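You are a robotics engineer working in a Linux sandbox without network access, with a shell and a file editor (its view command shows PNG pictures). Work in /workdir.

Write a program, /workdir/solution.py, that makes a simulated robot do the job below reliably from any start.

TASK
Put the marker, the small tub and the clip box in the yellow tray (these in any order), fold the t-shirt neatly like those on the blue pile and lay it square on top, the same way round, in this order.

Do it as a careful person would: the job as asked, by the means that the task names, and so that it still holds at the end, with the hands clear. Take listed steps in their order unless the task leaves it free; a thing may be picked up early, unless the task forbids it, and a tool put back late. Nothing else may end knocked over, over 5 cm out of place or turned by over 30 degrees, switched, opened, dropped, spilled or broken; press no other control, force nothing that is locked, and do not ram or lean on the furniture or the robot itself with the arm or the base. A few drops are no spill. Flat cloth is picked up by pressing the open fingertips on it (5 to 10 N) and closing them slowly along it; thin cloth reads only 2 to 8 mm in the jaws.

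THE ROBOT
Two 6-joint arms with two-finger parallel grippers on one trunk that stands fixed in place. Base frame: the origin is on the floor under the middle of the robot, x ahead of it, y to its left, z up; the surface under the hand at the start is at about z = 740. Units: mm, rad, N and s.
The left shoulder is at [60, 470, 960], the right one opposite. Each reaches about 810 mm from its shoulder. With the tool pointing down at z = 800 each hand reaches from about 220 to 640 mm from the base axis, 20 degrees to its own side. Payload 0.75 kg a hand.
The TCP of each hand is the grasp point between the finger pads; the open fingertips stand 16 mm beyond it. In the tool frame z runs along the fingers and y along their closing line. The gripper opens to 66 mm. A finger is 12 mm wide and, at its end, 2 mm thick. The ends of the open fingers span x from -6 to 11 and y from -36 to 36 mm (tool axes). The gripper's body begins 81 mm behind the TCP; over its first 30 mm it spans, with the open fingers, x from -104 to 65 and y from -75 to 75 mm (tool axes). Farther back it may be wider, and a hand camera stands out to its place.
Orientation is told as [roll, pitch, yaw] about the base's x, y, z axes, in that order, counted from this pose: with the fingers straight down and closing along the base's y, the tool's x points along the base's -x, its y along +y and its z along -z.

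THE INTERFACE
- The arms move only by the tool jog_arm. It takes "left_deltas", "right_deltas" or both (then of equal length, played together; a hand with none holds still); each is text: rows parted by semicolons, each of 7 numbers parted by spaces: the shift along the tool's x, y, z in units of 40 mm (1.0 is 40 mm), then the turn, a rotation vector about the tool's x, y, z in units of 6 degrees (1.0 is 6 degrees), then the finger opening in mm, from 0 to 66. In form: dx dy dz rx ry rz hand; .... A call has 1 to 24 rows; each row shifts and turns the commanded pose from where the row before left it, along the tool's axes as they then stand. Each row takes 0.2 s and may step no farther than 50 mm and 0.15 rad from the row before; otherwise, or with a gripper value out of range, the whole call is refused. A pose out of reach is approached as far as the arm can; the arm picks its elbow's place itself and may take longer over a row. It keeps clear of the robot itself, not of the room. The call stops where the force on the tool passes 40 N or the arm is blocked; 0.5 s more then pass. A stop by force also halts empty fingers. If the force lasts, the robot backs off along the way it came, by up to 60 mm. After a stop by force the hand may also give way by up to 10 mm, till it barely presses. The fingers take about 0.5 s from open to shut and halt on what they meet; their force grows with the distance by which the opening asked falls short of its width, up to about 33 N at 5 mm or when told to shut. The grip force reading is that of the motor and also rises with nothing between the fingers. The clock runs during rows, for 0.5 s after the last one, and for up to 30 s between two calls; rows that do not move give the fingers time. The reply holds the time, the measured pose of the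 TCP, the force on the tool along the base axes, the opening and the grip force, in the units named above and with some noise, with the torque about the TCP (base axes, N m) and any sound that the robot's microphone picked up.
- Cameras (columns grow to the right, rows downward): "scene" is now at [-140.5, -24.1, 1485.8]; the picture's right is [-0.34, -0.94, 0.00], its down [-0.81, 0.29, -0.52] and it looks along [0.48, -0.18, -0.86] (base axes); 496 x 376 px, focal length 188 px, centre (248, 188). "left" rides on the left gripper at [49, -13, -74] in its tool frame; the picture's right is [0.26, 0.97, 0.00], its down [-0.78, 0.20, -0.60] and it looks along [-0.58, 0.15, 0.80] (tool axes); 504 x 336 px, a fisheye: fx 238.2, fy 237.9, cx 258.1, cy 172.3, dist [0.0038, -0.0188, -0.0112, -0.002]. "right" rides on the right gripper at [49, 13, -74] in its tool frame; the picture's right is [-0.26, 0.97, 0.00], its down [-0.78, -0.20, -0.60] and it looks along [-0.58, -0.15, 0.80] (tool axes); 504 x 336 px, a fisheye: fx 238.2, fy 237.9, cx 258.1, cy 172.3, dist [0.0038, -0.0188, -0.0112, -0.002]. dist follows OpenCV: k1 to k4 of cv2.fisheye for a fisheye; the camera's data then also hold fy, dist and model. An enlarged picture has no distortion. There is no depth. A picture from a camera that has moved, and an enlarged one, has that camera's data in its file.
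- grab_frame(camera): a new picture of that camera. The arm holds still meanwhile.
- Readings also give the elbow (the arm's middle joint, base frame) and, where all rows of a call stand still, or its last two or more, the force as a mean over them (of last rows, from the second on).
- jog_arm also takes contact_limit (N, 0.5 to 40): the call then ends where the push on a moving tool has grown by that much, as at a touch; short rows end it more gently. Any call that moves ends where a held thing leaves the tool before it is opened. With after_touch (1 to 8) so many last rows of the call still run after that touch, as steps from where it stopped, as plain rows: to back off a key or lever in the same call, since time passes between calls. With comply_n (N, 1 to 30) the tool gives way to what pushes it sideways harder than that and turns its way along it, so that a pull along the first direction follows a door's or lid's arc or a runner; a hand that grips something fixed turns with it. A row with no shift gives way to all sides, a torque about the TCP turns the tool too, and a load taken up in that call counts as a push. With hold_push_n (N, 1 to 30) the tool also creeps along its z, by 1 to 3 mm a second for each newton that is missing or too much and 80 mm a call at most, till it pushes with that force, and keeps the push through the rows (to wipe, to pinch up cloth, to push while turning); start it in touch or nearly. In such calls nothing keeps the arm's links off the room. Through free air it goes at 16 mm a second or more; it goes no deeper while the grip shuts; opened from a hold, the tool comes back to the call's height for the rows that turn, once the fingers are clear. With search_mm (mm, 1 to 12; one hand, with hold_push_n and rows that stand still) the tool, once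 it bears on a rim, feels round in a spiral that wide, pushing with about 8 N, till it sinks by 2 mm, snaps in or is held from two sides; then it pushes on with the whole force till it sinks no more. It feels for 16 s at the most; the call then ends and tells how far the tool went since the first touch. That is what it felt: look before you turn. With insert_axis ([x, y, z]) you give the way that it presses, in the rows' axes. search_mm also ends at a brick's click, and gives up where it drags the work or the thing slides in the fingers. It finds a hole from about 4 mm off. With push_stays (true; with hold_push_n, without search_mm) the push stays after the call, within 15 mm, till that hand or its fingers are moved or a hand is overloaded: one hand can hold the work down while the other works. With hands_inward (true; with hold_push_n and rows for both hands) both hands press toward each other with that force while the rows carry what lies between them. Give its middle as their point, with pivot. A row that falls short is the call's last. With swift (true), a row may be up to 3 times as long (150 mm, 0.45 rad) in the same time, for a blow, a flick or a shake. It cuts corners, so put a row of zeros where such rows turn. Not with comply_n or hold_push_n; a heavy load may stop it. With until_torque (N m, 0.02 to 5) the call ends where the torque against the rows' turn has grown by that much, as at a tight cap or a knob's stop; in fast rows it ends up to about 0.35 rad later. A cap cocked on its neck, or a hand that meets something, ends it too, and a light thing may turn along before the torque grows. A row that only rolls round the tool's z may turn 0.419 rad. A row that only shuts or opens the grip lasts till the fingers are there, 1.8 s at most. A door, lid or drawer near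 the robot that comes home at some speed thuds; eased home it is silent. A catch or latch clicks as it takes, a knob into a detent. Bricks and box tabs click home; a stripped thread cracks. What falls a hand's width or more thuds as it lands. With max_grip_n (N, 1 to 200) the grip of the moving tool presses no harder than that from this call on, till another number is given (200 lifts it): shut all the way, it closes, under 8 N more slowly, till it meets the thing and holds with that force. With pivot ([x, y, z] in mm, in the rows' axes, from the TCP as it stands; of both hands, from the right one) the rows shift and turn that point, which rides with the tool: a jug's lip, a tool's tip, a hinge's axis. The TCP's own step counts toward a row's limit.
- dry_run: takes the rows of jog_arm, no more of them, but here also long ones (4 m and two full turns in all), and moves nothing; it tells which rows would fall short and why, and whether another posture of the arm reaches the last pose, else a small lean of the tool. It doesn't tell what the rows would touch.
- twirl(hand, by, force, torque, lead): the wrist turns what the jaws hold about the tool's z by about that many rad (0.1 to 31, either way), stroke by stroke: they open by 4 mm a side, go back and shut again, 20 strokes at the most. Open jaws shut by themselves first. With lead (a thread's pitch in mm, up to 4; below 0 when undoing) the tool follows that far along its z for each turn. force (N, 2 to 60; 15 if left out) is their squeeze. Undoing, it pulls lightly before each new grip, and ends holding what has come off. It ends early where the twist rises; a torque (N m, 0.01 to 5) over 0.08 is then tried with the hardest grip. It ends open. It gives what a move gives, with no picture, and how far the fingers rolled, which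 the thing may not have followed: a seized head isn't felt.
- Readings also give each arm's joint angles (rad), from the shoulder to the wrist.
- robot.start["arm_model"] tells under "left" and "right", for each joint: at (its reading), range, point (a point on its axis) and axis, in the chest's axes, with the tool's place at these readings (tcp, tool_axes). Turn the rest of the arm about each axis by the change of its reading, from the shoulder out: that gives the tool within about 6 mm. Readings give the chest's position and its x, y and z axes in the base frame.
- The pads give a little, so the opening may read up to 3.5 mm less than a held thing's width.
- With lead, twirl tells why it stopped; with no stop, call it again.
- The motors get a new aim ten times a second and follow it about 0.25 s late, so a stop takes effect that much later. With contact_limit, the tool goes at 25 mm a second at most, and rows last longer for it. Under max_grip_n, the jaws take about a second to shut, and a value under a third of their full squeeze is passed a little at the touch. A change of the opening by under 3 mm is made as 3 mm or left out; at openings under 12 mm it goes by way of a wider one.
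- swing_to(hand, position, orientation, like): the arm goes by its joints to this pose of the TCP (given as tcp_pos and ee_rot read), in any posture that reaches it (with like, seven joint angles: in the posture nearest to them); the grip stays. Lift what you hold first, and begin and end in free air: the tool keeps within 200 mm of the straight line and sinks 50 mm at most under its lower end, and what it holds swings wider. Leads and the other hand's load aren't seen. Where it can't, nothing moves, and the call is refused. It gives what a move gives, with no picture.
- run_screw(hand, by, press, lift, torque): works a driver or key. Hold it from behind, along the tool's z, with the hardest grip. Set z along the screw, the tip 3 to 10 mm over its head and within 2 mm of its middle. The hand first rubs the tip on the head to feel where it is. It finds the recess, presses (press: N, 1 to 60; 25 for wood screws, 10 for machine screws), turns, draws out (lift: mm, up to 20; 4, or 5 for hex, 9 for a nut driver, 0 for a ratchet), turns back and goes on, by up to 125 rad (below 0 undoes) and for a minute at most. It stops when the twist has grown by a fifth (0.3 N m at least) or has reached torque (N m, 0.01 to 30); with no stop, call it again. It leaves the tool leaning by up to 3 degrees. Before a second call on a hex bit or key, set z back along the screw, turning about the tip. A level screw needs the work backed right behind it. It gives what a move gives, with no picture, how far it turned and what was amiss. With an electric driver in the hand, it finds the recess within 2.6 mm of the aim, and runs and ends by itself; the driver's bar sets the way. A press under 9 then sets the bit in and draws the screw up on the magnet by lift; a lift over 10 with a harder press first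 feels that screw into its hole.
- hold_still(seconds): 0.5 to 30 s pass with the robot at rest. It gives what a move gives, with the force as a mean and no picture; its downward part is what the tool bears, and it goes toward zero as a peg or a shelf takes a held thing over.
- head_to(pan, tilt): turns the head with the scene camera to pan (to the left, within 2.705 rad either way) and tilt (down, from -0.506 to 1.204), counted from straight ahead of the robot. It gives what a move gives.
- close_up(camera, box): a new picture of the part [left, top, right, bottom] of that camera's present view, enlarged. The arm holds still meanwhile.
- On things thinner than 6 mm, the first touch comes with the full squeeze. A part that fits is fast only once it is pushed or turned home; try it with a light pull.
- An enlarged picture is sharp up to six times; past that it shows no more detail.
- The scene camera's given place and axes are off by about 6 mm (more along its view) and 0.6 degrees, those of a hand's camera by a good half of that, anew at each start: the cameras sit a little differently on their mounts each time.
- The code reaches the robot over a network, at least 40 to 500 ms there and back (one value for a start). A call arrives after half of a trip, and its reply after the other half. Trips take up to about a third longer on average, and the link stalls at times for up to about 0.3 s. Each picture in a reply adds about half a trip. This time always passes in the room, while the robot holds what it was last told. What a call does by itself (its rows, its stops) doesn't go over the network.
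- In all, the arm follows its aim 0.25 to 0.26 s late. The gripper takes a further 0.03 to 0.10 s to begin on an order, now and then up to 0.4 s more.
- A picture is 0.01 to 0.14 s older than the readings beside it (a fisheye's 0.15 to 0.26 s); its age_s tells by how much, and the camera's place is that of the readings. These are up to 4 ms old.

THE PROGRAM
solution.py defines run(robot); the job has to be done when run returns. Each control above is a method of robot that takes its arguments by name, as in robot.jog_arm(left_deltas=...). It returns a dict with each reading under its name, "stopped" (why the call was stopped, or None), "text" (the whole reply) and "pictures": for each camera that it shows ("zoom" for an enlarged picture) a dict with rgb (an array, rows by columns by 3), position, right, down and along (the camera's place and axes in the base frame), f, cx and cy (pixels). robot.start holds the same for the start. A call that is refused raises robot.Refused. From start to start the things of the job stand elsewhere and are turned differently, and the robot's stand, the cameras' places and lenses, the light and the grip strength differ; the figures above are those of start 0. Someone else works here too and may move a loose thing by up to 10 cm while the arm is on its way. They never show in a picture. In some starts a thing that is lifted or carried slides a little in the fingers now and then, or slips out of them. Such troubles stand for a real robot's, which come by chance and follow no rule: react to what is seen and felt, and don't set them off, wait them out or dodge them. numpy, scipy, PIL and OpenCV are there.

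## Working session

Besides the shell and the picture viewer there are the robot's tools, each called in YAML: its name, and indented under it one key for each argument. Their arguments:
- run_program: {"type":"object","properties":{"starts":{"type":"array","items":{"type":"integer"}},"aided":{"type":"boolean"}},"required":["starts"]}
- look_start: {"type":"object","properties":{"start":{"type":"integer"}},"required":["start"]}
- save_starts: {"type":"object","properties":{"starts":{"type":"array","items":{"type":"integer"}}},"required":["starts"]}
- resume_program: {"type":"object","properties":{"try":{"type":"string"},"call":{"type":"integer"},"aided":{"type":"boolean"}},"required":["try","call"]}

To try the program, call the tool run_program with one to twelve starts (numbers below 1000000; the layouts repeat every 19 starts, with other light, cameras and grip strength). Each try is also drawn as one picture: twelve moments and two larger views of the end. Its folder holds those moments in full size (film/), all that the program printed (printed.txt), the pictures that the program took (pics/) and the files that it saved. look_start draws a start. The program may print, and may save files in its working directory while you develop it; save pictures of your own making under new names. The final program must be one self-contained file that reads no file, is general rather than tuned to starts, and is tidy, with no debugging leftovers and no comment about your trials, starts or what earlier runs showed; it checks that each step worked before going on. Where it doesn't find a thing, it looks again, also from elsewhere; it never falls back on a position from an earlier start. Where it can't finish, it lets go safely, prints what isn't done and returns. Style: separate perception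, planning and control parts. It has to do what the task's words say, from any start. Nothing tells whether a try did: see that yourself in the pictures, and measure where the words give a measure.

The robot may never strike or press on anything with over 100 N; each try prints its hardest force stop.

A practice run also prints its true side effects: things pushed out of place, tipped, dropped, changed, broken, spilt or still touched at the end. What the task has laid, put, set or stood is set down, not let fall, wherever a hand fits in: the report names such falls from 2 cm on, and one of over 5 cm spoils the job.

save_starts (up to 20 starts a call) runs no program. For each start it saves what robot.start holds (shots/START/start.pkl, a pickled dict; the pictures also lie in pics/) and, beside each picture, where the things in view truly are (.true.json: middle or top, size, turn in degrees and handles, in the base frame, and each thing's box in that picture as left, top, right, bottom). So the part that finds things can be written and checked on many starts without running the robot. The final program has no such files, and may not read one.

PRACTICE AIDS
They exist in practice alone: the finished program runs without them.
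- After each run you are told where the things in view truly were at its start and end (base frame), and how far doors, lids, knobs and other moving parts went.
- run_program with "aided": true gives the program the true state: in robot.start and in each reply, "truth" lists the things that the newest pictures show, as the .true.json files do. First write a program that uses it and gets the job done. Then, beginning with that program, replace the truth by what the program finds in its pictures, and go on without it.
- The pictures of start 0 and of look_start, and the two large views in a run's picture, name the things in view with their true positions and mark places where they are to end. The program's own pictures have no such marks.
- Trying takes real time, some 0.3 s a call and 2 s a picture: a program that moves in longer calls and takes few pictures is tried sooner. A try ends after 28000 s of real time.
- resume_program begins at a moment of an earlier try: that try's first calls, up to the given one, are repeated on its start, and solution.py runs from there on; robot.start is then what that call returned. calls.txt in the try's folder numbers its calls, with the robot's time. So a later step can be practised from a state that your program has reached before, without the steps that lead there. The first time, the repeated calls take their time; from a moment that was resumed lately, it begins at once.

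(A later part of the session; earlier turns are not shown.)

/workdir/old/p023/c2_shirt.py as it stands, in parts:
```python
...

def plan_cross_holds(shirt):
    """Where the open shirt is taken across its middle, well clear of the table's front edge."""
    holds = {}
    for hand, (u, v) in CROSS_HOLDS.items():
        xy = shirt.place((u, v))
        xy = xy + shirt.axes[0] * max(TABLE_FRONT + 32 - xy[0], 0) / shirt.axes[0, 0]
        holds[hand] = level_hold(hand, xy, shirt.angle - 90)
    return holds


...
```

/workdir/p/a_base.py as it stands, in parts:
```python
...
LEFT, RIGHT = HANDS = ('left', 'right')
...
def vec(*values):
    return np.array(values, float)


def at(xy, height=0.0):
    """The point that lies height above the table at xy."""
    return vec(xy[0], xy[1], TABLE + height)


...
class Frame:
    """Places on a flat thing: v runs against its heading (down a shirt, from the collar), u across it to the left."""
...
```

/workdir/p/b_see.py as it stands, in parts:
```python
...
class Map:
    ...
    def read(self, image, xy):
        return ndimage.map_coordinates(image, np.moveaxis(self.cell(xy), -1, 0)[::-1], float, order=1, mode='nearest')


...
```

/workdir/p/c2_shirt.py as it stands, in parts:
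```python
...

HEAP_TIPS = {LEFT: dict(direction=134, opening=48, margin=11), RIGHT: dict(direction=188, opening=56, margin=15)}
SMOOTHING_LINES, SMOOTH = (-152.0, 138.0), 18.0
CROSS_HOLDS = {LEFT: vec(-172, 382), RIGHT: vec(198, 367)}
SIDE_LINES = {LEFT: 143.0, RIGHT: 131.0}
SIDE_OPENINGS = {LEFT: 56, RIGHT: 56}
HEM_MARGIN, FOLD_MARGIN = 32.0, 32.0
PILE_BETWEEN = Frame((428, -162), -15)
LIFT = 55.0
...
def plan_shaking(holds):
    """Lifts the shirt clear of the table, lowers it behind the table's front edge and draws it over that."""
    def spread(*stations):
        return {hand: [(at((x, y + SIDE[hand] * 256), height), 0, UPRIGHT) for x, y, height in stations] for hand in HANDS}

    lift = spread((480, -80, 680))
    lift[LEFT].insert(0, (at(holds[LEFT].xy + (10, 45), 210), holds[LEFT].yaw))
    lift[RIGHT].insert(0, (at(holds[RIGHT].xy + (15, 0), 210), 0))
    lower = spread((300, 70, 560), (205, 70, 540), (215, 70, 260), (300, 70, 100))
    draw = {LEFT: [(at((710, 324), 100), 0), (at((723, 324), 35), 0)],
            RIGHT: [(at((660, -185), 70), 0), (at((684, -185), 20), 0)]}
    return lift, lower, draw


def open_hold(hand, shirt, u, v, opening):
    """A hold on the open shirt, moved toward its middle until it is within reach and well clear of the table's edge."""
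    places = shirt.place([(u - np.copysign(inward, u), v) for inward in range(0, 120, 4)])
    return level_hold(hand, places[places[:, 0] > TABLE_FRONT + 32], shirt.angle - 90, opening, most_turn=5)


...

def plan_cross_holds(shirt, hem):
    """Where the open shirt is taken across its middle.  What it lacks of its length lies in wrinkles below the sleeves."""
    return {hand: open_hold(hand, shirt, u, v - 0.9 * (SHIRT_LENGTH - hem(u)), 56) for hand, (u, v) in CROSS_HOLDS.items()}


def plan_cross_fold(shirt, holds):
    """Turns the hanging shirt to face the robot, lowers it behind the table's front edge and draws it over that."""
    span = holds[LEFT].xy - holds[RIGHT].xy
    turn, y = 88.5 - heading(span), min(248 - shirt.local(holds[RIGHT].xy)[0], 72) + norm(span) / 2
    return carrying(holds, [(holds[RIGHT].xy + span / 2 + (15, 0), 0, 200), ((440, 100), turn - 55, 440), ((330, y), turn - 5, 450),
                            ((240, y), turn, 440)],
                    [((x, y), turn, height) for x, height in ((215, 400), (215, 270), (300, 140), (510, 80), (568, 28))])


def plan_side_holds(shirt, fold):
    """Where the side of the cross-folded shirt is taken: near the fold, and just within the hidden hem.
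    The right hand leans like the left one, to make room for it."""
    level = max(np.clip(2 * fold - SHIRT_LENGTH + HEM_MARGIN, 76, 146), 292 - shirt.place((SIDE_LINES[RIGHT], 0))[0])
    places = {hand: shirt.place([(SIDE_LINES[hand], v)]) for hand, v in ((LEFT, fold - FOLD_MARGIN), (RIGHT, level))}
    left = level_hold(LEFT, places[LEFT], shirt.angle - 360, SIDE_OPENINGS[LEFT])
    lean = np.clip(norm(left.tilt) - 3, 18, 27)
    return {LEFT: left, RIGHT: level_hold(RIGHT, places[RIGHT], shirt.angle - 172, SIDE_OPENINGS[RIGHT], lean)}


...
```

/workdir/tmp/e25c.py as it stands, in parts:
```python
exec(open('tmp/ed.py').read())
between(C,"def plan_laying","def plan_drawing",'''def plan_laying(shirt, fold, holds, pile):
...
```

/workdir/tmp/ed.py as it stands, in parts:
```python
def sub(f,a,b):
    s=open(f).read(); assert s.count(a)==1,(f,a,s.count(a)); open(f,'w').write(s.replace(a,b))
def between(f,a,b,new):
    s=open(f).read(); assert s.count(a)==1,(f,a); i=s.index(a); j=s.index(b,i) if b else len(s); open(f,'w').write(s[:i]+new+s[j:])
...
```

```bash
cd /workdir; cat p/x_dbg.py p/x_var.py; cat mk.sh; cat tmp/sum.sh; cat tmp/fin.py; cat tmp/tab.py; ls; ls tries 2>/dev/null | tail
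```

```text
import time, pickle, os
IDS={0: [354.1, 222.8, 1072.1, 329.2, -130.4, 1048.8], 1: [305.0, 737.0, 983.3, 329.9, -128.7, 998.6], 2: [450.2, 300.6, 998.9, 283.9, -59.3, 1045.0], 3: [367.2, 200.7, 1031.5, 277.9, -83.5, 1074.4], 4: [417.5, 282.0, 1011.6, 330.4, -127.6, 1036.7], 5: [369.7, 194.3, 1008.8, 335.3, -113.4, 996.2], 6: [356.6, 218.8, 1002.2, 281.6, -70.2, 1080.9], 7: [385.3, 249.2, 1050.6, 282.7, -64.9, 1040.4], 8: [260.1, 128.5, 1080.5, 341.7, -92.0, 995.2], 9: [378.4, 177.3, 1003.9, 341.7, -93.5, 1040.7], 10: [356.9, 217.4, 1002.0, 279.7, -76.4, 1082.1], 11: [301.1, 187.9, 1089.4, 337.8, -105.3, 1031.4], 12: [359.2, 214.0, 1019.8, 341.0, -95.0, 1002.4], 13: [307.2, 177.3, 1090.3, 282.4, -65.7, 1086.2], 14: [358.5, 216.1, 993.2, 344.2, -82.5, 996.6], 15: [362.2, 208.7, 1004.9, 335.0, -114.7, 1001.7], 16: [406.9, 212.5, 993.4, 343.2, -87.0, 1009.6], 17: [354.7, 221.9, 1019.4, 278.6, -80.2, 1084.8], 18: [300.9, 744.0, 1068.7, 333.3, -119.1, 985.3]}
import builtins
_LOG=open('log.txt','w'); _T0=time.time(); _N=[0]
np.set_printoptions(precision=1,suppress=True,linewidth=200)
def log(*a): builtins.print(*a,file=_LOG,flush=True)
def start_id(robot):
    v=np.array(robot.start['left_tcp_pos']+robot.start['right_tcp_pos'])
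    return min(IDS,key=lambda i:np.linalg.norm(v-IDS[i]))
_send=Body.send
def _logged(s,rows,**o):
    ok=_send(s,rows,**o); r=s.state
    ex=[l for l in r['text'].split('\n') if 'reach' in l or 'sound' in l or 'heard' in l]
    log(f"  #{s.robot.n} t={r['t']:.1f} r={time.time()-_T0:.0f} n={len(next(iter(rows.values())))}",{k:v for k,v in o.items()},*[f"{h[0].upper()}{s.tip(h).round()} e{(s.tip(h)-s.arms[h].tip).round()} a{spin_of(s.pose(h)[1]@s.arms[h].axes.T).round()} F{np.round(r[h+'_force'])} w{s.width(h)}" for h in rows],r['stopped'] or '',*ex)
    return ok
Body.send=_logged
class Spy:
    def __init__(s,r): s.r=r; s.truth=r.start.get('truth'); s.n=0
    def __getattr__(s,k):
        f=getattr(s.r,k)
        if k in('start','Refused'): return f
        def g(**kw):
            s.n+=1; o=f(**kw)
            if k in('grab_frame','close_up'): s.truth=o.get('truth')
            return o
        return g
_init=Body.__init__
Body.__init__=lambda s,r:_init(s,Spy(r))
def truth(b,name,key='centre'):
    for t in b.robot.truth or []:
        if t['name']==name and key in t: return t
def save(name,obj):
    _N[0]+=1; fn=f'm{_N[0]:02d}_{name}'
    if isinstance(obj,np.ndarray): cv2.imwrite(fn+'.png',obj[:,:,::-1])
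    else: pickle.dump(obj,open(fn+'.pkl','wb'))
def note(b,name):
    log('##',name,'call',b.robot.n,'t',b.state['t'],'real',round(time.time()-_T0))
def show(x):
    if isinstance(x,Frame): return f'F({x.origin[0]:.0f},{x.origin[1]:.0f};{x.angle:.1f})'
    if isinstance(x,(tuple,list)): return '('+', '.join(map(show,x))+')'
    if isinstance(x,dict): return '{'+', '.join(f'{k}:{show(v)}' for k,v in x.items())+'}'
    if isinstance(x,(Kind,)): return x.name
    if isinstance(x,Item): return x.kind.name
    if isinstance(x,float): return f'{x:.1f}'
    if isinstance(x,np.poly1d): return 'hem'+str(x(vec(-180,0,190)).round())
    if isinstance(x,Hold): return f'H({x.xy[0]:.0f},{x.xy[1]:.0f};{x.yaw:.0f};{x.tilt.round()})'
    return str(x)[:90]
def trace(cls,name,after=None,args=True):
    f=getattr(cls,name)
    def g(s,*a,**k):
        b=getattr(s,'body',s); note(b,f'{cls.__name__}.{name} '+(show(a) if args else ''))
        try: o=f(s,*a,**k)
        except Exception as e:
            log('!!',cls.__name__,name,repr(e)); raise
        log('=>',name,show(o))
        if after: after(s,b,o,*a)
        return o
    setattr(cls,name,g)
_look=Body.look; LOOKS=[]
def _keep(s,c,r):
    cam=_look(s,c,r); LOOKS.append(dict(cam=cam.__dict__,truth=s.robot.truth)); return cam
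Body.look=_keep
def piles(b):
    P=sorted([t for t in b.robot.truth or [] if t['name'].startswith('folded')],key=lambda t:-t['centre'][2])
    log('PILE',[(t['centre'],t['yaw']+90) for t in P])
def _seen(s,b,o,*a):
    save('see',LOOKS[-2:]); 
    if DRAW: save('top',WIDE.view([as_cam(l) for l in LOOKS[-2:]],TABLE+a[0]))
def as_cam(l):
    c=object.__new__(Camera); c.__dict__.update(l['cam']); return c
WIDE=Map((170,940),(-640,560),1.5); DRAW=True
def _piled(s,b,o,*a): piles(b); save('pile',LOOKS[-1])
trace(Body,'calibrate',lambda s,b,o:save('cal',(b.calibration.scene,b.calibration.arm,b.calibration.mount)))
for n in 'find hover fill slide'.split(): trace(Tidying,n)
trace(Tidying,'put_in',args=False)
trace(Pile,'find',_piled); trace(Body,'drag')
for n in 'push put_back'.split(): trace(Pile,n)
trace(Folding,'see',_seen)
for n in 'pinch shake_out smooth fold_across see_folded put_down lay_on_pile'.split(): trace(Folding,n)
_covered=Pile.covered_by
def _cov(s,shirt,h):
    save('final',LOOKS[-1]); log('LAID',show(shirt),'print in pile frame',s.frame.local(shirt.origin)+vec(0,186),round(shirt.angle-s.frame.angle,1)); _covered(s,shirt,h)
Pile.covered_by=_cov
_run=run
def run(robot):
    if 'variant' in globals(): variant(start_id(robot))
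    _run(robot); log('END',round(time.time()-_T0))
V={}
def variant(st):
    global PILE_BETWEEN
    V.update(pile=st%2,opening=(56,48)[st//2%2],low=(st//4+st)%2); log('VARIANT',st,V)
    if V['pile']: PILE_BETWEEN=Frame((442,-200),-25)
    SIDE_OPENINGS[RIGHT]=V['opening']
_pl=plan_laying
def plan_laying(*a):
    turn,lay=_pl(*a)
    if V['low']:
        for k,d in zip((-1,-2,-3),(11,7,3)): lay[RIGHT][k]=(lay[RIGHT][k][0]-vec(0,0,d),*lay[RIGHT][k][1:])
    return turn,lay
_carry=Folding.carry
def carry(s,paths,speed,**k):
    _carry(s,paths,speed,**k)
    if speed==200:
        b=s.body; b.look(at(np.mean([b.tip(x) for x in HANDS],0),230),380); save('phang',LOOKS[-1]['cam']['rgb'])
Folding.carry=carry
#!/bin/bash
cd /workdir/p; cat "$@" > ../solution.py; python3 -c "import ast;ast.parse(open('../solution.py').read())"
#!/bin/bash
for d in $(ls -d runs/$1_start* | sort -V); do echo "== $d"; grep "VARIANT\|^!!\|=> smooth\|=> see_folded\|=> pinch\|## Body.drag\|LAID\|stopped\|reach" $d/log.txt | sed "s/'insert_axis': \[[^]]*\]//; s/ a\[[^]]*\]//g; s/(the readings.*//; s/out of reach, approached as far as the arm can//" | uniq | cut -c1-${2:-200}; done
import sys; sys.path.insert(0,'.')
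from meas import *
# fin.py RUN [starts]
run=sys.argv[1]
ds=sorted(glob.glob(f'runs/{run}*'),key=lambda d:int(re.findall(r'start(\d+)',d)[0]))
if len(sys.argv)>2: ds=[d for d in ds if re.findall(r'start(\d+)',d)[0] in sys.argv[2].split(',')]
ims=[];lab=[]
for d in ds:
    s=re.findall(r'start(\d+)',d)[0]
    f=glob.glob(d+'/m*_final.pkl')
    if not f: continue
    c,T=cam(f[-1]); P=[t for t in T if t['name'].startswith('folded')]
    t=[t for t in T if t['name']=='work t-shirt'][0]
    if P:
        p=max(P,key=lambda t:t['centre'][2])
        if p['centre'][2]<760: print('only bottom')
    else:
        last=[x for x in sorted(glob.glob(d+'/m*_pile.pkl')) if x<f[-1]][-1]
        p=max([t for t in cam(last)[1] if t['name'].startswith('folded')],key=lambda t:t['centre'][2])
    fr=Frame(p['centre'][:2],p['yaw']+90); fr=Frame(fr.place((0,-186)),fr.angle)
    print(s,'top',t['top_z']-779,'corners',fr.local(t['corners']).round().tolist(),'own',fr.local(t['own_corners']).round().tolist())
    ims.append(box(framed(c,fr,792))); lab.append(s)
print(t)
cv2.imwrite('tmp/b.png',sheet(ims,4,lab))
import sys; sys.path.insert(0,'.')
from meas import *
def num(s): return np.array([float(x) for x in re.findall(r'-?\d+\.?\d*',s)])
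for run in sys.argv[1:]:
  for d in sorted(glob.glob(f'runs/{run}*'),key=lambda d:int(re.findall(r'start(\d+)',d)[0])):
    s=re.findall(r'start(\d+)',d)[0]
    f=glob.glob(d+'/m*_final.pkl')
    if not f: continue
    c,T=cam(f[-1]); t=[t for t in T if t['name']=='work t-shirt'][0]
    last=[x for x in sorted(glob.glob(d+'/m*_pile.pkl')) if x<f[-1]][-1]
    P=[t for t in T if t['name'].startswith('folded') and t['centre'][2]>760] or [t for t in cam(last)[1] if t['name'].startswith('folded')]
    p=max(P,key=lambda t:t['centre'][2])
    fr=Frame(p['centre'][:2],p['yaw']+90); fr=Frame(fr.place((0,-186)),fr.angle)
    L=open(d+'/log.txt').read(); var=re.findall(r'VARIANT \d+ (.*)',L); L=L[L.rindex('## Folding.lay_on_pile'):]; L=L[:L.index('LAID')]
    sf=num(re.findall(r'=> see_folded (.*)',L)[0]); sh=Frame(sf[:2],sf[2])
    rows=[l for l in L.split('\n') if l.startswith('  #') and 'L[' in l and 'R[' in l]
    def hand(l,h): m=re.search(' '+h+r'(\[.*?\]).*? w([\d.]+)',l); return num(m[1]),float(m[2])
    pin=[l for l in rows if 'max_grip' in l][0]; held=[l for l in rows if hand(l,'R')[1]<15 and hand(l,'L')[1]<15]
    print(run,s,var[0].replace("'",'') if var else '','fold',round(sf[3]),'pinchR',sh.local(hand(pin,'R')[0]).round(),hand(pin,'R')[1],hand(held[-1],'R')[1],'L',hand(pin,'L')[1],hand(held[-1],'L')[1],'endR',fr.local(hand(held[-1],'R')[0]).round(),hand(held[-1],'R')[0][2]-779,'endL',fr.local(hand(held[-1],'L')[0]).round(),hand(held[-1],'L')[0][2]-779,
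      'neck',fr.local(t['neck']).round(),'FL',fr.local(t['corners'][2]).round(),'NL',fr.local(t['corners'][3]).round(),'own',fr.local(t['own_corners'][0]).round(),fr.local(t['own_corners'][3]).round())
big.py
cal0.py
cal1.py
cal2.py
cal3.py
cal4.py
cal5.py
cal6.py
fake.py
meas.py
mk.sh
mkres.py
mock.py
ms.py
multi.py
old
p
pics
pics.py
pz.py
runs
sag.py
shots
solution.py
src
start0
tcl.py
tmp
viz.py
```

```bash
cd /workdir; python3 tmp/tab.py 024 025 | cut -c1-330; python3 tmp/fin.py 025 | cut -c1-900
```

```text
024 19 {high: 0, opening: 56} fold 371 pinchR [121.  99.] 8.4 7.5 L 6.4 5.5 endR [109.  81.] 27.0 endL [122. 335.] 17.0 neck [ 1. 17.] FL [152.  42.] NL [138. 355.] own [120.  59.] [-25. 126.]
024 21 {high: 1, opening: 56} fold 382 pinchR [120. 122.] 9.6 6.3 L 6.7 5.2 endR [113.  99.] 32.0 endL [126. 339.] 18.0 neck [ 2. 24.] FL [155.  48.] NL [143. 353.] own [111.  55.] [ -2. 125.]
024 22 {high: 1, opening: 64} fold 364 pinchR [122.  89.] 5.4 3.2 L 6.5 5.4 endR [113.  77.] 32.0 endL [128. 332.] 15.0 neck [ 3. 25.] FL [132.  34.] NL [152. 358.] own [ 54. 137.] [-34. 168.]
024 23 {high: 1, opening: 56} fold 379 pinchR [120. 113.] 8.4 7.6 L 5.8 5.4 endR [110.  93.] 24.0 endL [124. 334.] 17.0 neck [ 0. 20.] FL [145.  38.] NL [147. 372.] own [93. 71.] [ 11. 137.]
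024 24 {high: 0, opening: 56} fold 366 pinchR [121.  83.] 9.0 8.5 L 6.0 5.0 endR [116.  70.] 33.0 endL [127. 329.] 19.0 neck [14. 16.] FL [182.  55.] NL [140. 357.] own [145.  51.] [39. 97.]
024 26 {high: 1, opening: 64} fold 374 pinchR [119. 105.] 10.8 9.4 L 6.7 5.3 endR [114.  85.] 33.0 endL [125. 336.] 16.0 neck [ 7. 18.] FL [173.  57.] NL [142. 359.] own [144.  50.] [ 21. 106.]
024 27 {high: 1, opening: 64} fold 377 pinchR [123. 109.] 7.1 4.8 L 6.9 6.2 endR [113.  94.] 26.0 endL [127. 338.] 18.0 neck [ 8. 24.] FL [153.  48.] NL [145. 370.] own [79. 63.] [-29. 163.]
024 29 {high: 0, opening: 64} fold 373 pinchR [123.  99.] 8.6 7.7 L 6.6 5.1 endR [108.  86.] 32.0 endL [133. 336.] 17.0 neck [17. 27.] FL [163.  54.] NL [150. 361.] own [103.  55.] [ -6. 134.]
025 31 {pile: 1, opening: 48, low: 1} fold 363 pinchR [121.  84.] 3.2 6.4 L 5.2 4.1 endR [111.  87.] 21.0 endL [129. 330.] 18.0 neck [18. 16.] FL [143.  31.] NL [139. 352.] own [64. 33.] [-50. 164.]
025 32 {pile: 1, opening: 56, low: 1} fold 384 pinchR [127. 125.] 6.5 4.8 L 4.8 4.0 endR [113. 100.] 18.0 endL [130. 337.] 20.0 neck [2. 9.] FL [135.  27.] NL [134. 359.] own [50. 62.] [-61. 154.]
025 33 {pile: 0, opening: 48, low: 0} fold 348 pinchR [118.  85.] 6.4 4.0 L 6.4 4.8 endR [116.  76.] 28.0 endL [132. 322.] 16.0 neck [-69.  80.] FL [106.   9.] NL [147. 339.] own [73. 33.] [  5. 116.]
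025 34 {pile: 1, opening: 56, low: 0} fold 362 pinchR [122.  80.] 7.9 6.6 L 6.9 5.3 endR [117.  69.] 33.0 endL [126. 330.] 31.0 neck [ 8. 24.] FL [142.  22.] NL [139. 348.] own [81. 16.] [ 13. 110.]
025 36 {pile: 1, opening: 56, low: 1} fold 372 pinchR [124. 100.] 7.3 4.9 L 7.3 4.9 endR [118.  91.] 22.0 endL [129. 338.] 21.0 neck [ 8. 12.] FL [138.  34.] NL [139. 372.] own [61. 69.] [-25. 158.]
025 37 {pile: 1, opening: 56, low: 1} fold 392 pinchR [122. 144.] 5.0 4.4 L 6.5 4.7 endR [109. 115.] 20.0 endL [129. 346.] 15.0 neck [-5.  9.] FL [109.  22.] NL [139. 360.] own [53. 77.] [-50. 140.]
025 38 {pile: 1, opening: 48, low: 1} fold 381 pinchR [119. 122.] 6.6 5.4 L 7.5 4.8 endR [114. 105.] 19.0 endL [125. 346.] 16.0 neck [10. 11.] FL [145.  29.] NL [135. 368.] own [48. 71.] [-20. 146.]
025 40 {pile: 1, opening: 56, low: 1} fold 388 pinchR [128. 135.] 6.5 5.0 L 6.5 4.3 endR [113. 114.] 20.0 endL [130. 346.] 16.0 neck [-4. 10.] FL [142.  26.] NL [136. 367.] own [53. 76.] [-53. 145.]
025 41 {pile: 1, opening: 56, low: 0} fold 382 pinchR [122. 126.] 7.6 6.7 L 7.0 4.1 endR [117. 103.] 33.0 endL [128. 343.] 14.0 neck [11. 13.] FL [153.  37.] NL [131. 374.] own [48. 84.] [-53. 147.]
025 42 {pile: 1, opening: 48, low: 1} fold 385 pinchR [122. 131.] 3.9 5.3 L 6.6 5.2 endR [112. 124.] 21.0 endL [128. 341.] 15.0 neck [15. 14.] FL [142.  30.] NL [142. 369.] own [53. 84.] [-57. 159.]
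31 top 39.0 corners [[-108.0, 352.0], [-119.0, 20.0], [143.0, 31.0], [139.0, 352.0]] own [[64.0, 33.0], [22.0, 58.0], [89.0, 124.0], [-50.0, 164.0]]
32 top 40.0 corners [[-119.0, 366.0], [-132.0, 13.0], [135.0, 27.0], [134.0, 359.0]] own [[50.0, 62.0], [12.0, 102.0], [59.0, 131.0], [-61.0, 154.0]]
33 top 54.0 corners [[-94.0, 357.0], [-108.0, 35.0], [106.0, 9.0], [147.0, 339.0]] own [[73.0, 33.0], [54.0, 72.0], [107.0, 192.0], [5.0, 116.0]]
34 top 51.0 corners [[-107.0, 356.0], [-115.0, 31.0], [142.0, 22.0], [139.0, 348.0]] own [[81.0, 16.0], [45.0, 76.0], [87.0, 160.0], [13.0, 110.0]]
36 top 57.0 corners [[-111.0, 366.0], [-115.0, 24.0], [138.0, 34.0], [139.0, 372.0]] own [[61.0, 69.0], [29.0, 106.0], [86.0, 154.0], [-25.0, 158.0]]
37 top 47.0 corners [[-107.0, 370.0], [-125.0, 14.0], [109.0, 22.0], [139.0, 360.0]] own [[53.0, 77.0], [28.0, 122.0], [60.0, 135.0], [-50.0, 140.0]]
38 top 42.0 corners [[-137.0, 355.0], [-126.0, 18.0], [145.0, 29.0], [135.0, 368.0]] own [[48.0, 71.0], [-2.0, 90.0], [81.0, 143.0], [-20.0, 146.0]]
40 top 39.0 corners [[-122.0, 375.0], [-125.0, 15.0], [142.0, 26.0], [136.0, 367.0]] own [[53.0, 76.0], [20.0, 105.0], [56.0, 137.0], [-53.0, 145.0]]
41 top 42.0 corners [[-121.0, 358.0], [-125.0, 17.0], [153.0, 37.0], [131.0, 374.0]] own [[48.0, 84.0], [-8.0, 66.0], [66.0, 126.0], [-53.0, 147.0]]
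42 top 41.0 corners [[-119.0, 369.0], [-119.0, 15.0], [142.0, 30.0], [142.0, 369.0]] own [[53.0, 84.0], [26.0, 107.0], [87.0, 130.0], [-57.0, 159.0]]
{'name': 'work t-shirt', 'centre': [432.0, -192.0, 791.0], 'corners': [[230.0, -243.0, 808.0], [554.0, -387.0, 788.0], [646.0, -143.0, 797.0], [336.0, -5.0, 802.0]], 'top_z': 820.0, 'own_corners': [[561.0, -202.0, 784.0], [529.0, -218.0, 784.0], [533.0, -152.0, 780.0], [447.0, -272.0, 793.0]], 'lies_open': 0.28, 'neck': [609.0, -265.0, 781.0]}
```

View /workdir/tmp/b.png

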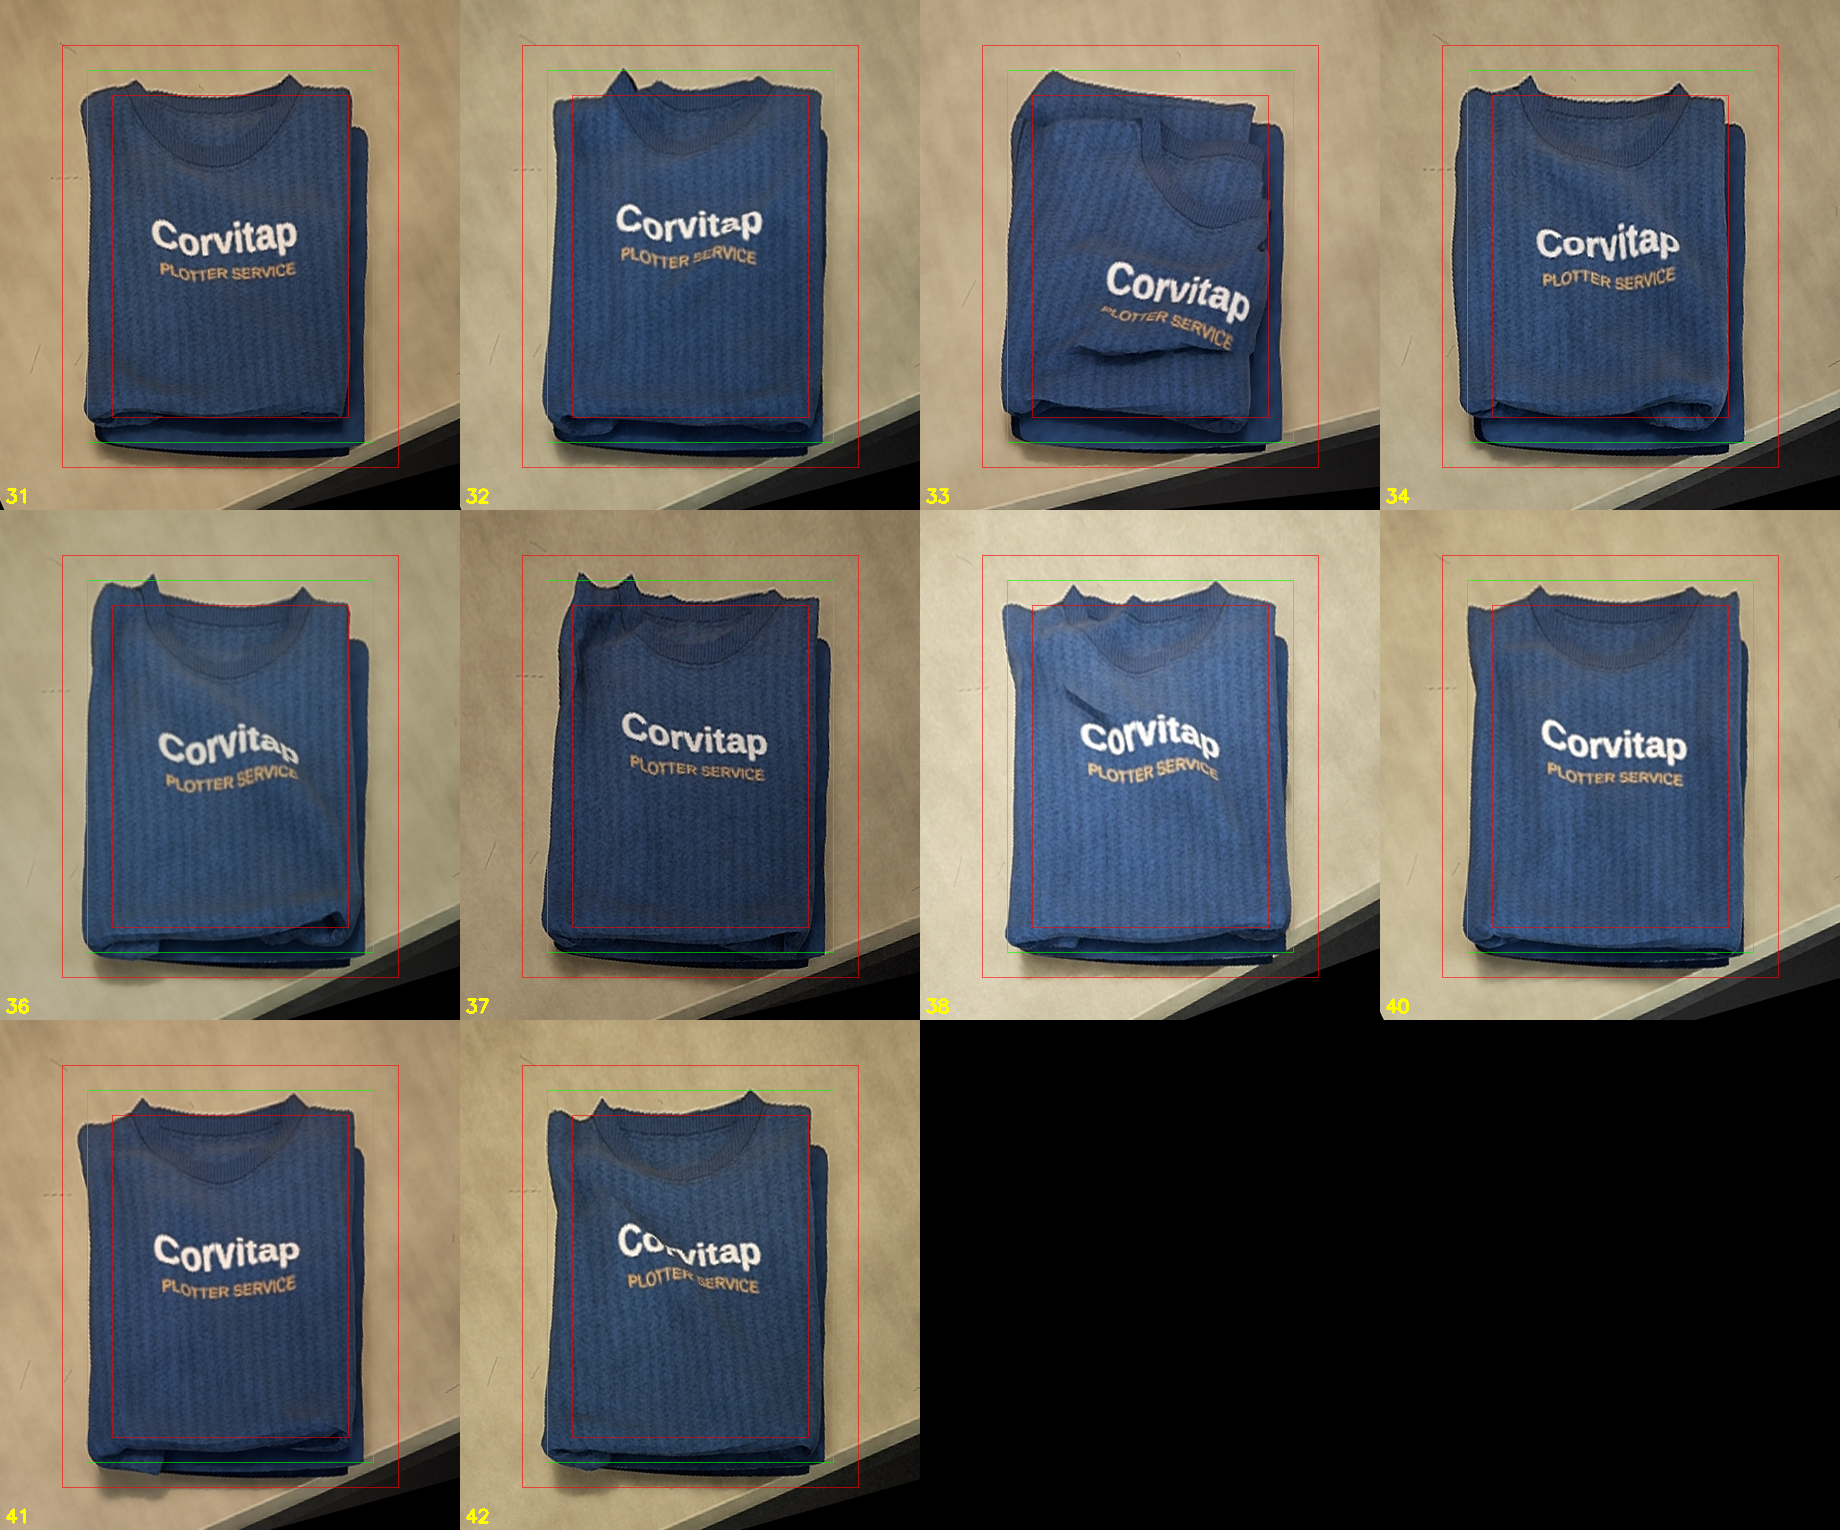

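```bash
cd /workdir; grep -n "hover\|put_in" runs/025_start35*/log.txt | head -20; awk '/Tidying.hover \(marker/{c++} c==1' runs/025_start35*/log.txt | head -40 | cut -c1-220; python3 tmp/fin.py 024 | cut -c1-200
```

```text
20:## Tidying.put_in  call 38 t 31.4 real 46
21:## Tidying.hover (small tub, F(497,219;-75.5), dict_items([(Kind(name='tray', hues=(33, 58), size=(220, 150), corner=10, heights=(2, 30))) call 38 t 31.4 real 46
27:=> hover Grasp(xy=array([497.7, 219.7]), yaw=np.float64(-25.53978614645267), shift=np.float64(0.0),
40:=> put_in None
41:## Tidying.put_in  call 57 t 49.4 real 64
42:## Tidying.hover (clip box, F(494,98;-13.1), dict_items([(Kind(name='tray', hues=(33, 58), size=(220, 150), corner=10, heights=(2, 30))) call 57 t 49.4 real 64
49:=> hover Grasp(xy=array([494.8,  98.9]), yaw=np.float64(-103.14501457085782), shift=np.float64(0.0)
62:=> put_in None
63:## Tidying.put_in  call 77 t 68.9 real 81
64:## Tidying.hover (marker, F(680,153;32.5), dict_items([(Kind(name='tray', hues=(33, 58), size=(220, 150), corner=10, heights=(2, 30))) call 77 t 68.9 real 81
86:=> hover Grasp(xy=array([675.7, 148.9]), yaw=np.float64(-52.68600870529053), shift=np.float64(0.0),
92:=> put_in None
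93:## Tidying.put_in  call 112 t 97.2 real 108
94:## Tidying.hover (marker, F(668,160;32.8), dict_items([(Kind(name='tray', hues=(33, 58), size=(220, 150), corner=10, heights=(2, 30))) call 112 t 97.2 real 108
116:=> hover Grasp(xy=array([677.2, 153.7]), yaw=np.float64(-57.70495746866254), shift=np.float64(0.0),
122:=> put_in None
123:## Tidying.put_in  call 147 t 124.9 real 134
124:## Tidying.hover (marker, F(663,163;32.4), dict_items([(Kind(name='tray', hues=(33, 58), size=(220, 150), corner=10, heights=(2, 30))) call 147 t 124.9 real 134
147:=> hover Grasp(xy=array([658.5, 160.7]), yaw=np.float64(-58.163067549476295), shift=np.float64(0.0)
153:=> put_in None
## Tidying.hover (marker, F(680,153;32.5), dict_items([(Kind(name='tray', hues=(33, 58), size=(220, 150), corner=10, heights=(2, 30))) call 77 t 68.9 real 81
  #78 t=71.0 r=83 n=5 {'swift': True} L[675. 159. 896.] e[-5.  5. -4.] a[1. 1. 0.] F[-9.  4. -1.] w41.8 
  #79 t=71.9 r=83 n=2 {} L[678. 154. 821.] e[-2.  1.  1.] a[ 1.  0. -0.] F[ 2. -0.  2.] w41.8 
  #81 t=72.9 r=85 n=1 {} L[657. 159. 789.] e[ -8.  -1. -31.] a[ 1.  2. -0.] F[11. -4. -3.] w41.8 
  #82 t=73.7 r=85 n=1 {} L[663. 158. 814.] e[-3. -1. -6.] a[-0.  1.  0.] F[ 5. -2. -2.] w41.8 
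  #83 t=74.4 r=86 n=1 {} L[666. 159. 816.] e[ 0. -0. -4.] a[ 0. -0. -0.] F[ 9. -4. -3.] w41.8 
  #85 t=75.6 r=87 n=1 {} L[689. 153. 846.] e[ 6.  2. 26.] a[-1. -2.  1.] F[-6.  2.  1.] w41.8 
  #86 t=76.4 r=88 n=1 {} L[684. 152. 824.] e[ 1. -0.  4.] a[-0. -1. -0.] F[-3.  0.  2.] w41.8 
  #88 t=77.4 r=89 n=1 {} L[662. 158. 795.] e[ -3.  -1. -25.] a[ 1.  1. -1.] F[ 8. -3. -3.] w41.8 
  #89 t=78.2 r=90 n=1 {} L[663. 159. 810.] e[ -2.  -0. -10.] a[0. 1. 0.] F[ 2. -0. -4.] w41.8 
  #90 t=78.9 r=90 n=1 {} L[665. 159. 816.] e[ 0. -1. -4.] a[-0.  0. -0.] F[11. -4. -2.] w41.8 
  #92 t=80.1 r=92 n=1 {} L[687. 153. 844.] e[ 4.  2. 24.] a[-1. -2.  0.] F[-10.   4.   1.] w41.8 
  #93 t=80.9 r=92 n=1 {} L[684. 150. 824.] e[ 1. -1.  4.] a[-1. -1. -0.] F[-2.  1.  2.] w41.8 
  #94 t=81.7 r=93 n=1 {} L[682. 151. 818.] e[-1.  1. -2.] a[0. 0. 0.] F[-7.  2.  0.] w41.8 
  #96 t=82.6 r=94 n=1 {} L[667. 155. 788.] e[ -6.   4. -32.] a[ 1.  2. -0.] F[11. -4. -4.] w41.8 
  #97 t=83.6 r=95 n=1 {} L[673. 151. 818.] e[-0. -1. -2.] a[-0. -0. -0.] F[ 6. -2. -2.] w41.8 
  #99 t=84.6 r=98 n=1 {} L[685. 149. 846.] e[ 3. -5. 26.] a[-1. -2.  0.] F[-11.   5.   0.] w41.8 
  #100 t=85.3 r=98 n=1 {} L[684. 153. 827.] e[ 2. -1.  7.] a[-0. -1. -0.] F[0. 0. 2.] w41.8 
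  #101 t=86.1 r=99 n=1 {} L[681. 155. 819.] e[-0.  0. -1.] a[ 0. -0. -0.] F[ 2. -1.  2.] w41.8 
  #103 t=87.4 r=100 n=2 {} L[673. 155. 809.] e[ -0.   2. -11.] a[ 1.  0. -0.] F[ 3. -1.  1.] w41.8 
  #104 t=88.2 r=101 n=1 {} L[671. 155. 808.] e[ -2.   2. -12.] a[0. 1. 0.] F[ 8. -3.  0.] w41.8 
  #105 t=88.9 r=101 n=1 {} L[670. 154. 809.] e[ -4.   1. -11.] a[0. 1. 0.] F[-0.  0. -2.] w41.8 
=> hover Grasp(xy=array([675.7, 148.9]), yaw=np.float64(-52.68600870529053), shift=np.float64(0.0),
  #107 t=90.7 r=103 n=5 {} L[677. 150. 765.] e[ 1.  1. 21.] a[-1. -1.  0.] F[ 3. -1.  1.] w41.8 
  #108 t=93.2 r=104 n=1 {'max_grip_n': 15} L[674. 150. 762.] e[-1.  1. 18.] a[-1. -1. -0.] F[-8.  4.  3.] w0.0 
  #109 t=94.4 r=105 n=2 {} L[675. 150. 762.] e[-1.  1. 18.] a[-1. -1. -0.] F[-1.  1.  3.] w14.1 
  #110 t=95.8 r=106 n=4 {} L[661. 160. 862.] e[ -6.   0. -18.] a[ 0.  1. -0.] F[-1.  0. -2.] w14.1 
  #111 t=97.2 r=107 n=4 {'swift': True} L[353. 475. 993.] e[13. -5. 13.] a[-2. -1. -1.] F[4. 0. 0.] w14.1 
=> put_in None
## Tidying.put_in  call 112 t 97.2 real 108
19 top 43.0 corners [[-142.0, 348.0], [-136.0, 27.0], [152.0, 42.0], [138.0, 355.0]] own [[120.0, 59.0], [-22.0, 58.0], [65.0, 149.0], [-25.0, 126.0]]
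21 top 46.0 corners [[-134.0, 375.0], [-133.0, 40.0], [155.0, 48.0], [143.0, 353.0]] own [[111.0, 55.0], [10.0, 104.0], [69.0, 172.0], [-2.0, 125.0]]
22 top 54.0 corners [[-129.0, 392.0], [-142.0, 51.0], [132.0, 34.0], [152.0, 358.0]] own [[54.0, 137.0], [-13.0, 152.0], [50.0, 168.0], [-34.0, 168.0]]
23 top 58.0 corners [[-120.0, 373.0], [-133.0, 40.0], [145.0, 38.0], [147.0, 372.0]] own [[93.0, 71.0], [7.0, 89.0], [72.0, 154.0], [11.0, 137.0]]
24 top 51.0 corners [[-127.0, 361.0], [-123.0, 25.0], [182.0, 55.0], [140.0, 357.0]] own [[145.0, 51.0], [14.0, 81.0], [69.0, 164.0], [39.0, 97.0]]
26 top 42.0 corners [[-139.0, 362.0], [-128.0, 27.0], [173.0, 57.0], [142.0, 359.0]] own [[144.0, 50.0], [-17.0, 76.0], [56.0, 160.0], [21.0, 106.0]]
27 top 42.0 corners [[-141.0, 369.0], [-134.0, 40.0], [153.0, 48.0], [145.0, 370.0]] own [[79.0, 63.0], [-8.0, 87.0], [60.0, 163.0], [-29.0, 163.0]]
29 top 43.0 corners [[-121.0, 382.0], [-137.0, 55.0], [163.0, 54.0], [150.0, 361.0]] own [[103.0, 55.0], [-10.0, 93.0], [63.0, 157.0], [-6.0, 134.0]]
{'name': 'work t-shirt', 'centre': [416.0, -120.0, 791.0], 'corners': [[217.0, -208.0, 809.0], [530.0, -303.0, 781.0], [603.0, -12.0, 778.0], [303.0, 50.0, 800.0]], 'top_z': 822.0, 'own_corners': [[58
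```

```bash
cd /workdir; cat > tmp/e26.py <<'EOF'
exec(open('tmp/ed.py').read())
sub(C,"RIGHT: dict(direction=188, opening=56, margin=15)}","RIGHT: dict(direction=188, opening=56, margin=11)}")
sub(C,"SIDE[hand] * 256","SIDE[hand] * 258")
sub(C,"""{LEFT: [(at((710, 324), 100), 0), (at((723, 324), 35), 0)],
            RIGHT: [(at((660, -185), 70), 0), (at((684, -185), 20), 0)]}""","""{LEFT: [(at((712, 326), 100), 0), (at((727, 326), 35), 0)],
            RIGHT: [(at((662, -187), 70), 0), (at((686, -187), 20), 0)]}""")
sub(C,"opening, most_turn=5)","opening, most_turn=15)")
sub(C,"CROSS_HOLDS = {LEFT: vec(-172, 382), RIGHT: vec(198, 367)}","CROSS_HOLDS = {LEFT: vec(-172, 379), RIGHT: vec(198, 364)}")
between(C,"def plan_cross_holds","def plan_cross_fold",'''def plan_cross_holds(shirt):
    """Where the open shirt is taken across its middle."""
    return {hand: open_hold(hand, shirt, u, v, 56) for hand, (u, v) in CROSS_HOLDS.items()}


''')
sub(C,"SIDE_OPENINGS = {LEFT: 56, RIGHT: 56}\n","")
sub(C,"SIDE_OPENINGS[LEFT]","56"); sub(C,"SIDE_OPENINGS[RIGHT]","56")
sub(C,"HEM_MARGIN, 76, 146)","HEM_MARGIN, 100, 146)")
sub(C,"Frame((428, -162), -15)","Frame((438, -188), -21)")
EOF
cat tmp/ed.py; python3 tmp/e26.py; grep -n "plan_cross_holds" -A4 p/c2_shirt.py | head -20; cat mock.py | head -40
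```

```text
def sub(f,a,b):
    s=open(f).read(); assert s.count(a)==1,(f,a,s.count(a)); open(f,'w').write(s.replace(a,b))
def between(f,a,b,new):
    s=open(f).read(); assert s.count(a)==1,(f,a); i=s.index(a); j=s.index(b,i) if b else len(s); open(f,'w').write(s[:i]+new+s[j:])
A='p/a_base.py'; S='p/b_see.py'; B1='p/b1_things.py'; B='p/b2_cloth.py'; P='p/c_plan.py'; C1='p/c1_things.py'; C='p/c2_shirt.py'; D='p/d_ctl.py'; E='p/e_steps.py'; X='p/x_dbg.py'
70:def plan_cross_holds(shirt):
71-    """Where the open shirt is taken across its middle."""
72-    return {hand: open_hold(hand, shirt, u, v, 56) for hand, (u, v) in CROSS_HOLDS.items()}
73-
74-
import sys,os,pickle,json,runpy,numpy as np,glob,cv2
from scipy.spatial.transform import Rotation as Rot
from viz import load
R0=np.diag([-1.,1,-1])
class Refused(Exception): pass
class Mock:
    Refused=Refused
    def __init__(s,st):
        s.start=pickle.load(open(f'/workdir/shots/{st}/start.pkl','rb')); s.truth=json.load(open(f'/workdir/shots/{st}/pics/000_scene.true.json'))['things']; s.start['truth']=s.truth
        s.p={h:np.array(s.start[h+'_tcp_pos']) for h in('left','right')}; s.R={h:Rot.from_euler('xyz',s.start[h+'_ee_rot']).as_matrix()@R0 for h in s.p}; s.w={h:66 for h in s.p}; s.t=0; s.held=0; s.stage='table'
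        s.z=[load(f) for f in sorted(glob.glob('/workdir/runs/008_start0/pics/*zoom.png'))]; s.k=0; s.j6={h:None for h in s.p}
    def rep(s):
        r=dict(s.start,stopped=None,t=s.t,pictures={},text='')
        for h in s.p: r.update({h+'_tcp_pos':list(s.p[h]),h+'_ee_rot':list(Rot.from_matrix(s.R[h]@R0).as_euler('xyz')),h+'_gripper_width':max(s.w[h],s.held),h+'_finger_force':33 if s.w[h]<4 else 0})
        return r
    def jog_arm(s,swift=False,**k):
        for h in s.p:
            if h+'_deltas' not in k: continue
            rows=np.array([[float(x) for x in r.split()] for r in k[h+'_deltas'].split(';')]); assert len(rows)<=24
            worst=(0,); bad=None
            for r in rows:
                m=3 if swift else 1
                assert np.linalg.norm(r[:3])*40<=50*m and np.linalg.norm(r[3:6])*np.radians(6)<=.15*m and 0<=r[6]<=66,r
                s.p[h]=s.p[h]+s.R[h]@r[:3]*40; s.R[h]=s.R[h]@Rot.from_rotvec(r[3:6]*np.radians(6)).as_matrix(); s.w[h]=r[6]
                d=np.linalg.norm(s.p[h]-200*s.R[h][:,2]-[60,470 if h=='left' else -470,960])
                sh=np.array([60,470 if h=='left' else -470,960.]); J=G['joint_axes'](h,s.p[h],s.R[h]); a5=J[4][0]
                j6=np.degrees(np.arctan2(np.cross(a5,s.R[h][:,1])@s.R[h][:,2],a5@s.R[h][:,1]))
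                if s.j6[h] is not None: j6=s.j6[h]+(j6-s.j6[h]+180)%360-180
                s.j6[h]=j6; j5=np.degrees(np.arccos(np.clip(J[3][0]@s.R[h][:,2],-1,1))); j4=np.degrees(np.arccos(np.clip(a5@J[1][0],-1,1)))
                if abs(j6)>168 or j5<12 or j5>124 or j4>100: bad=(round(j4),round(j5),round(j6),s.p[h].round().tolist())
                worst=max(worst,(d,tuple(s.p[h].round().tolist())))
            if bad: print('JOINT',h,bad,'t',round(s.t))
            if worst[0]>603: print('REACH',h,worst[1],round(worst[0]),'t',round(s.t))
        s.t+=.2*len(rows)+.7; return s.rep()
    def swing_to(s,hand,position,orientation,like=None): s.j6[hand]=s.j6[hand] if like else None; s.p[hand]=np.array(position); s.R[hand]=Rot.from_euler('xyz',orientation).as_matrix()@R0; return s.rep()
    def head_to(s,**k): return s.rep()
    def hold_still(s,**k): return s.rep()
    def grab_frame(s,camera): return dict(pictures={camera:load('/workdir/runs/003_start0/pics/010_scene.png') if camera=='scene' else s.start['pictures'][camera]},truth=s.truth)
    def close_up(s,camera,box):
        assert 0<=box[0]<box[2]<=496 and 0<=box[1]<box[3]<=376,box
```

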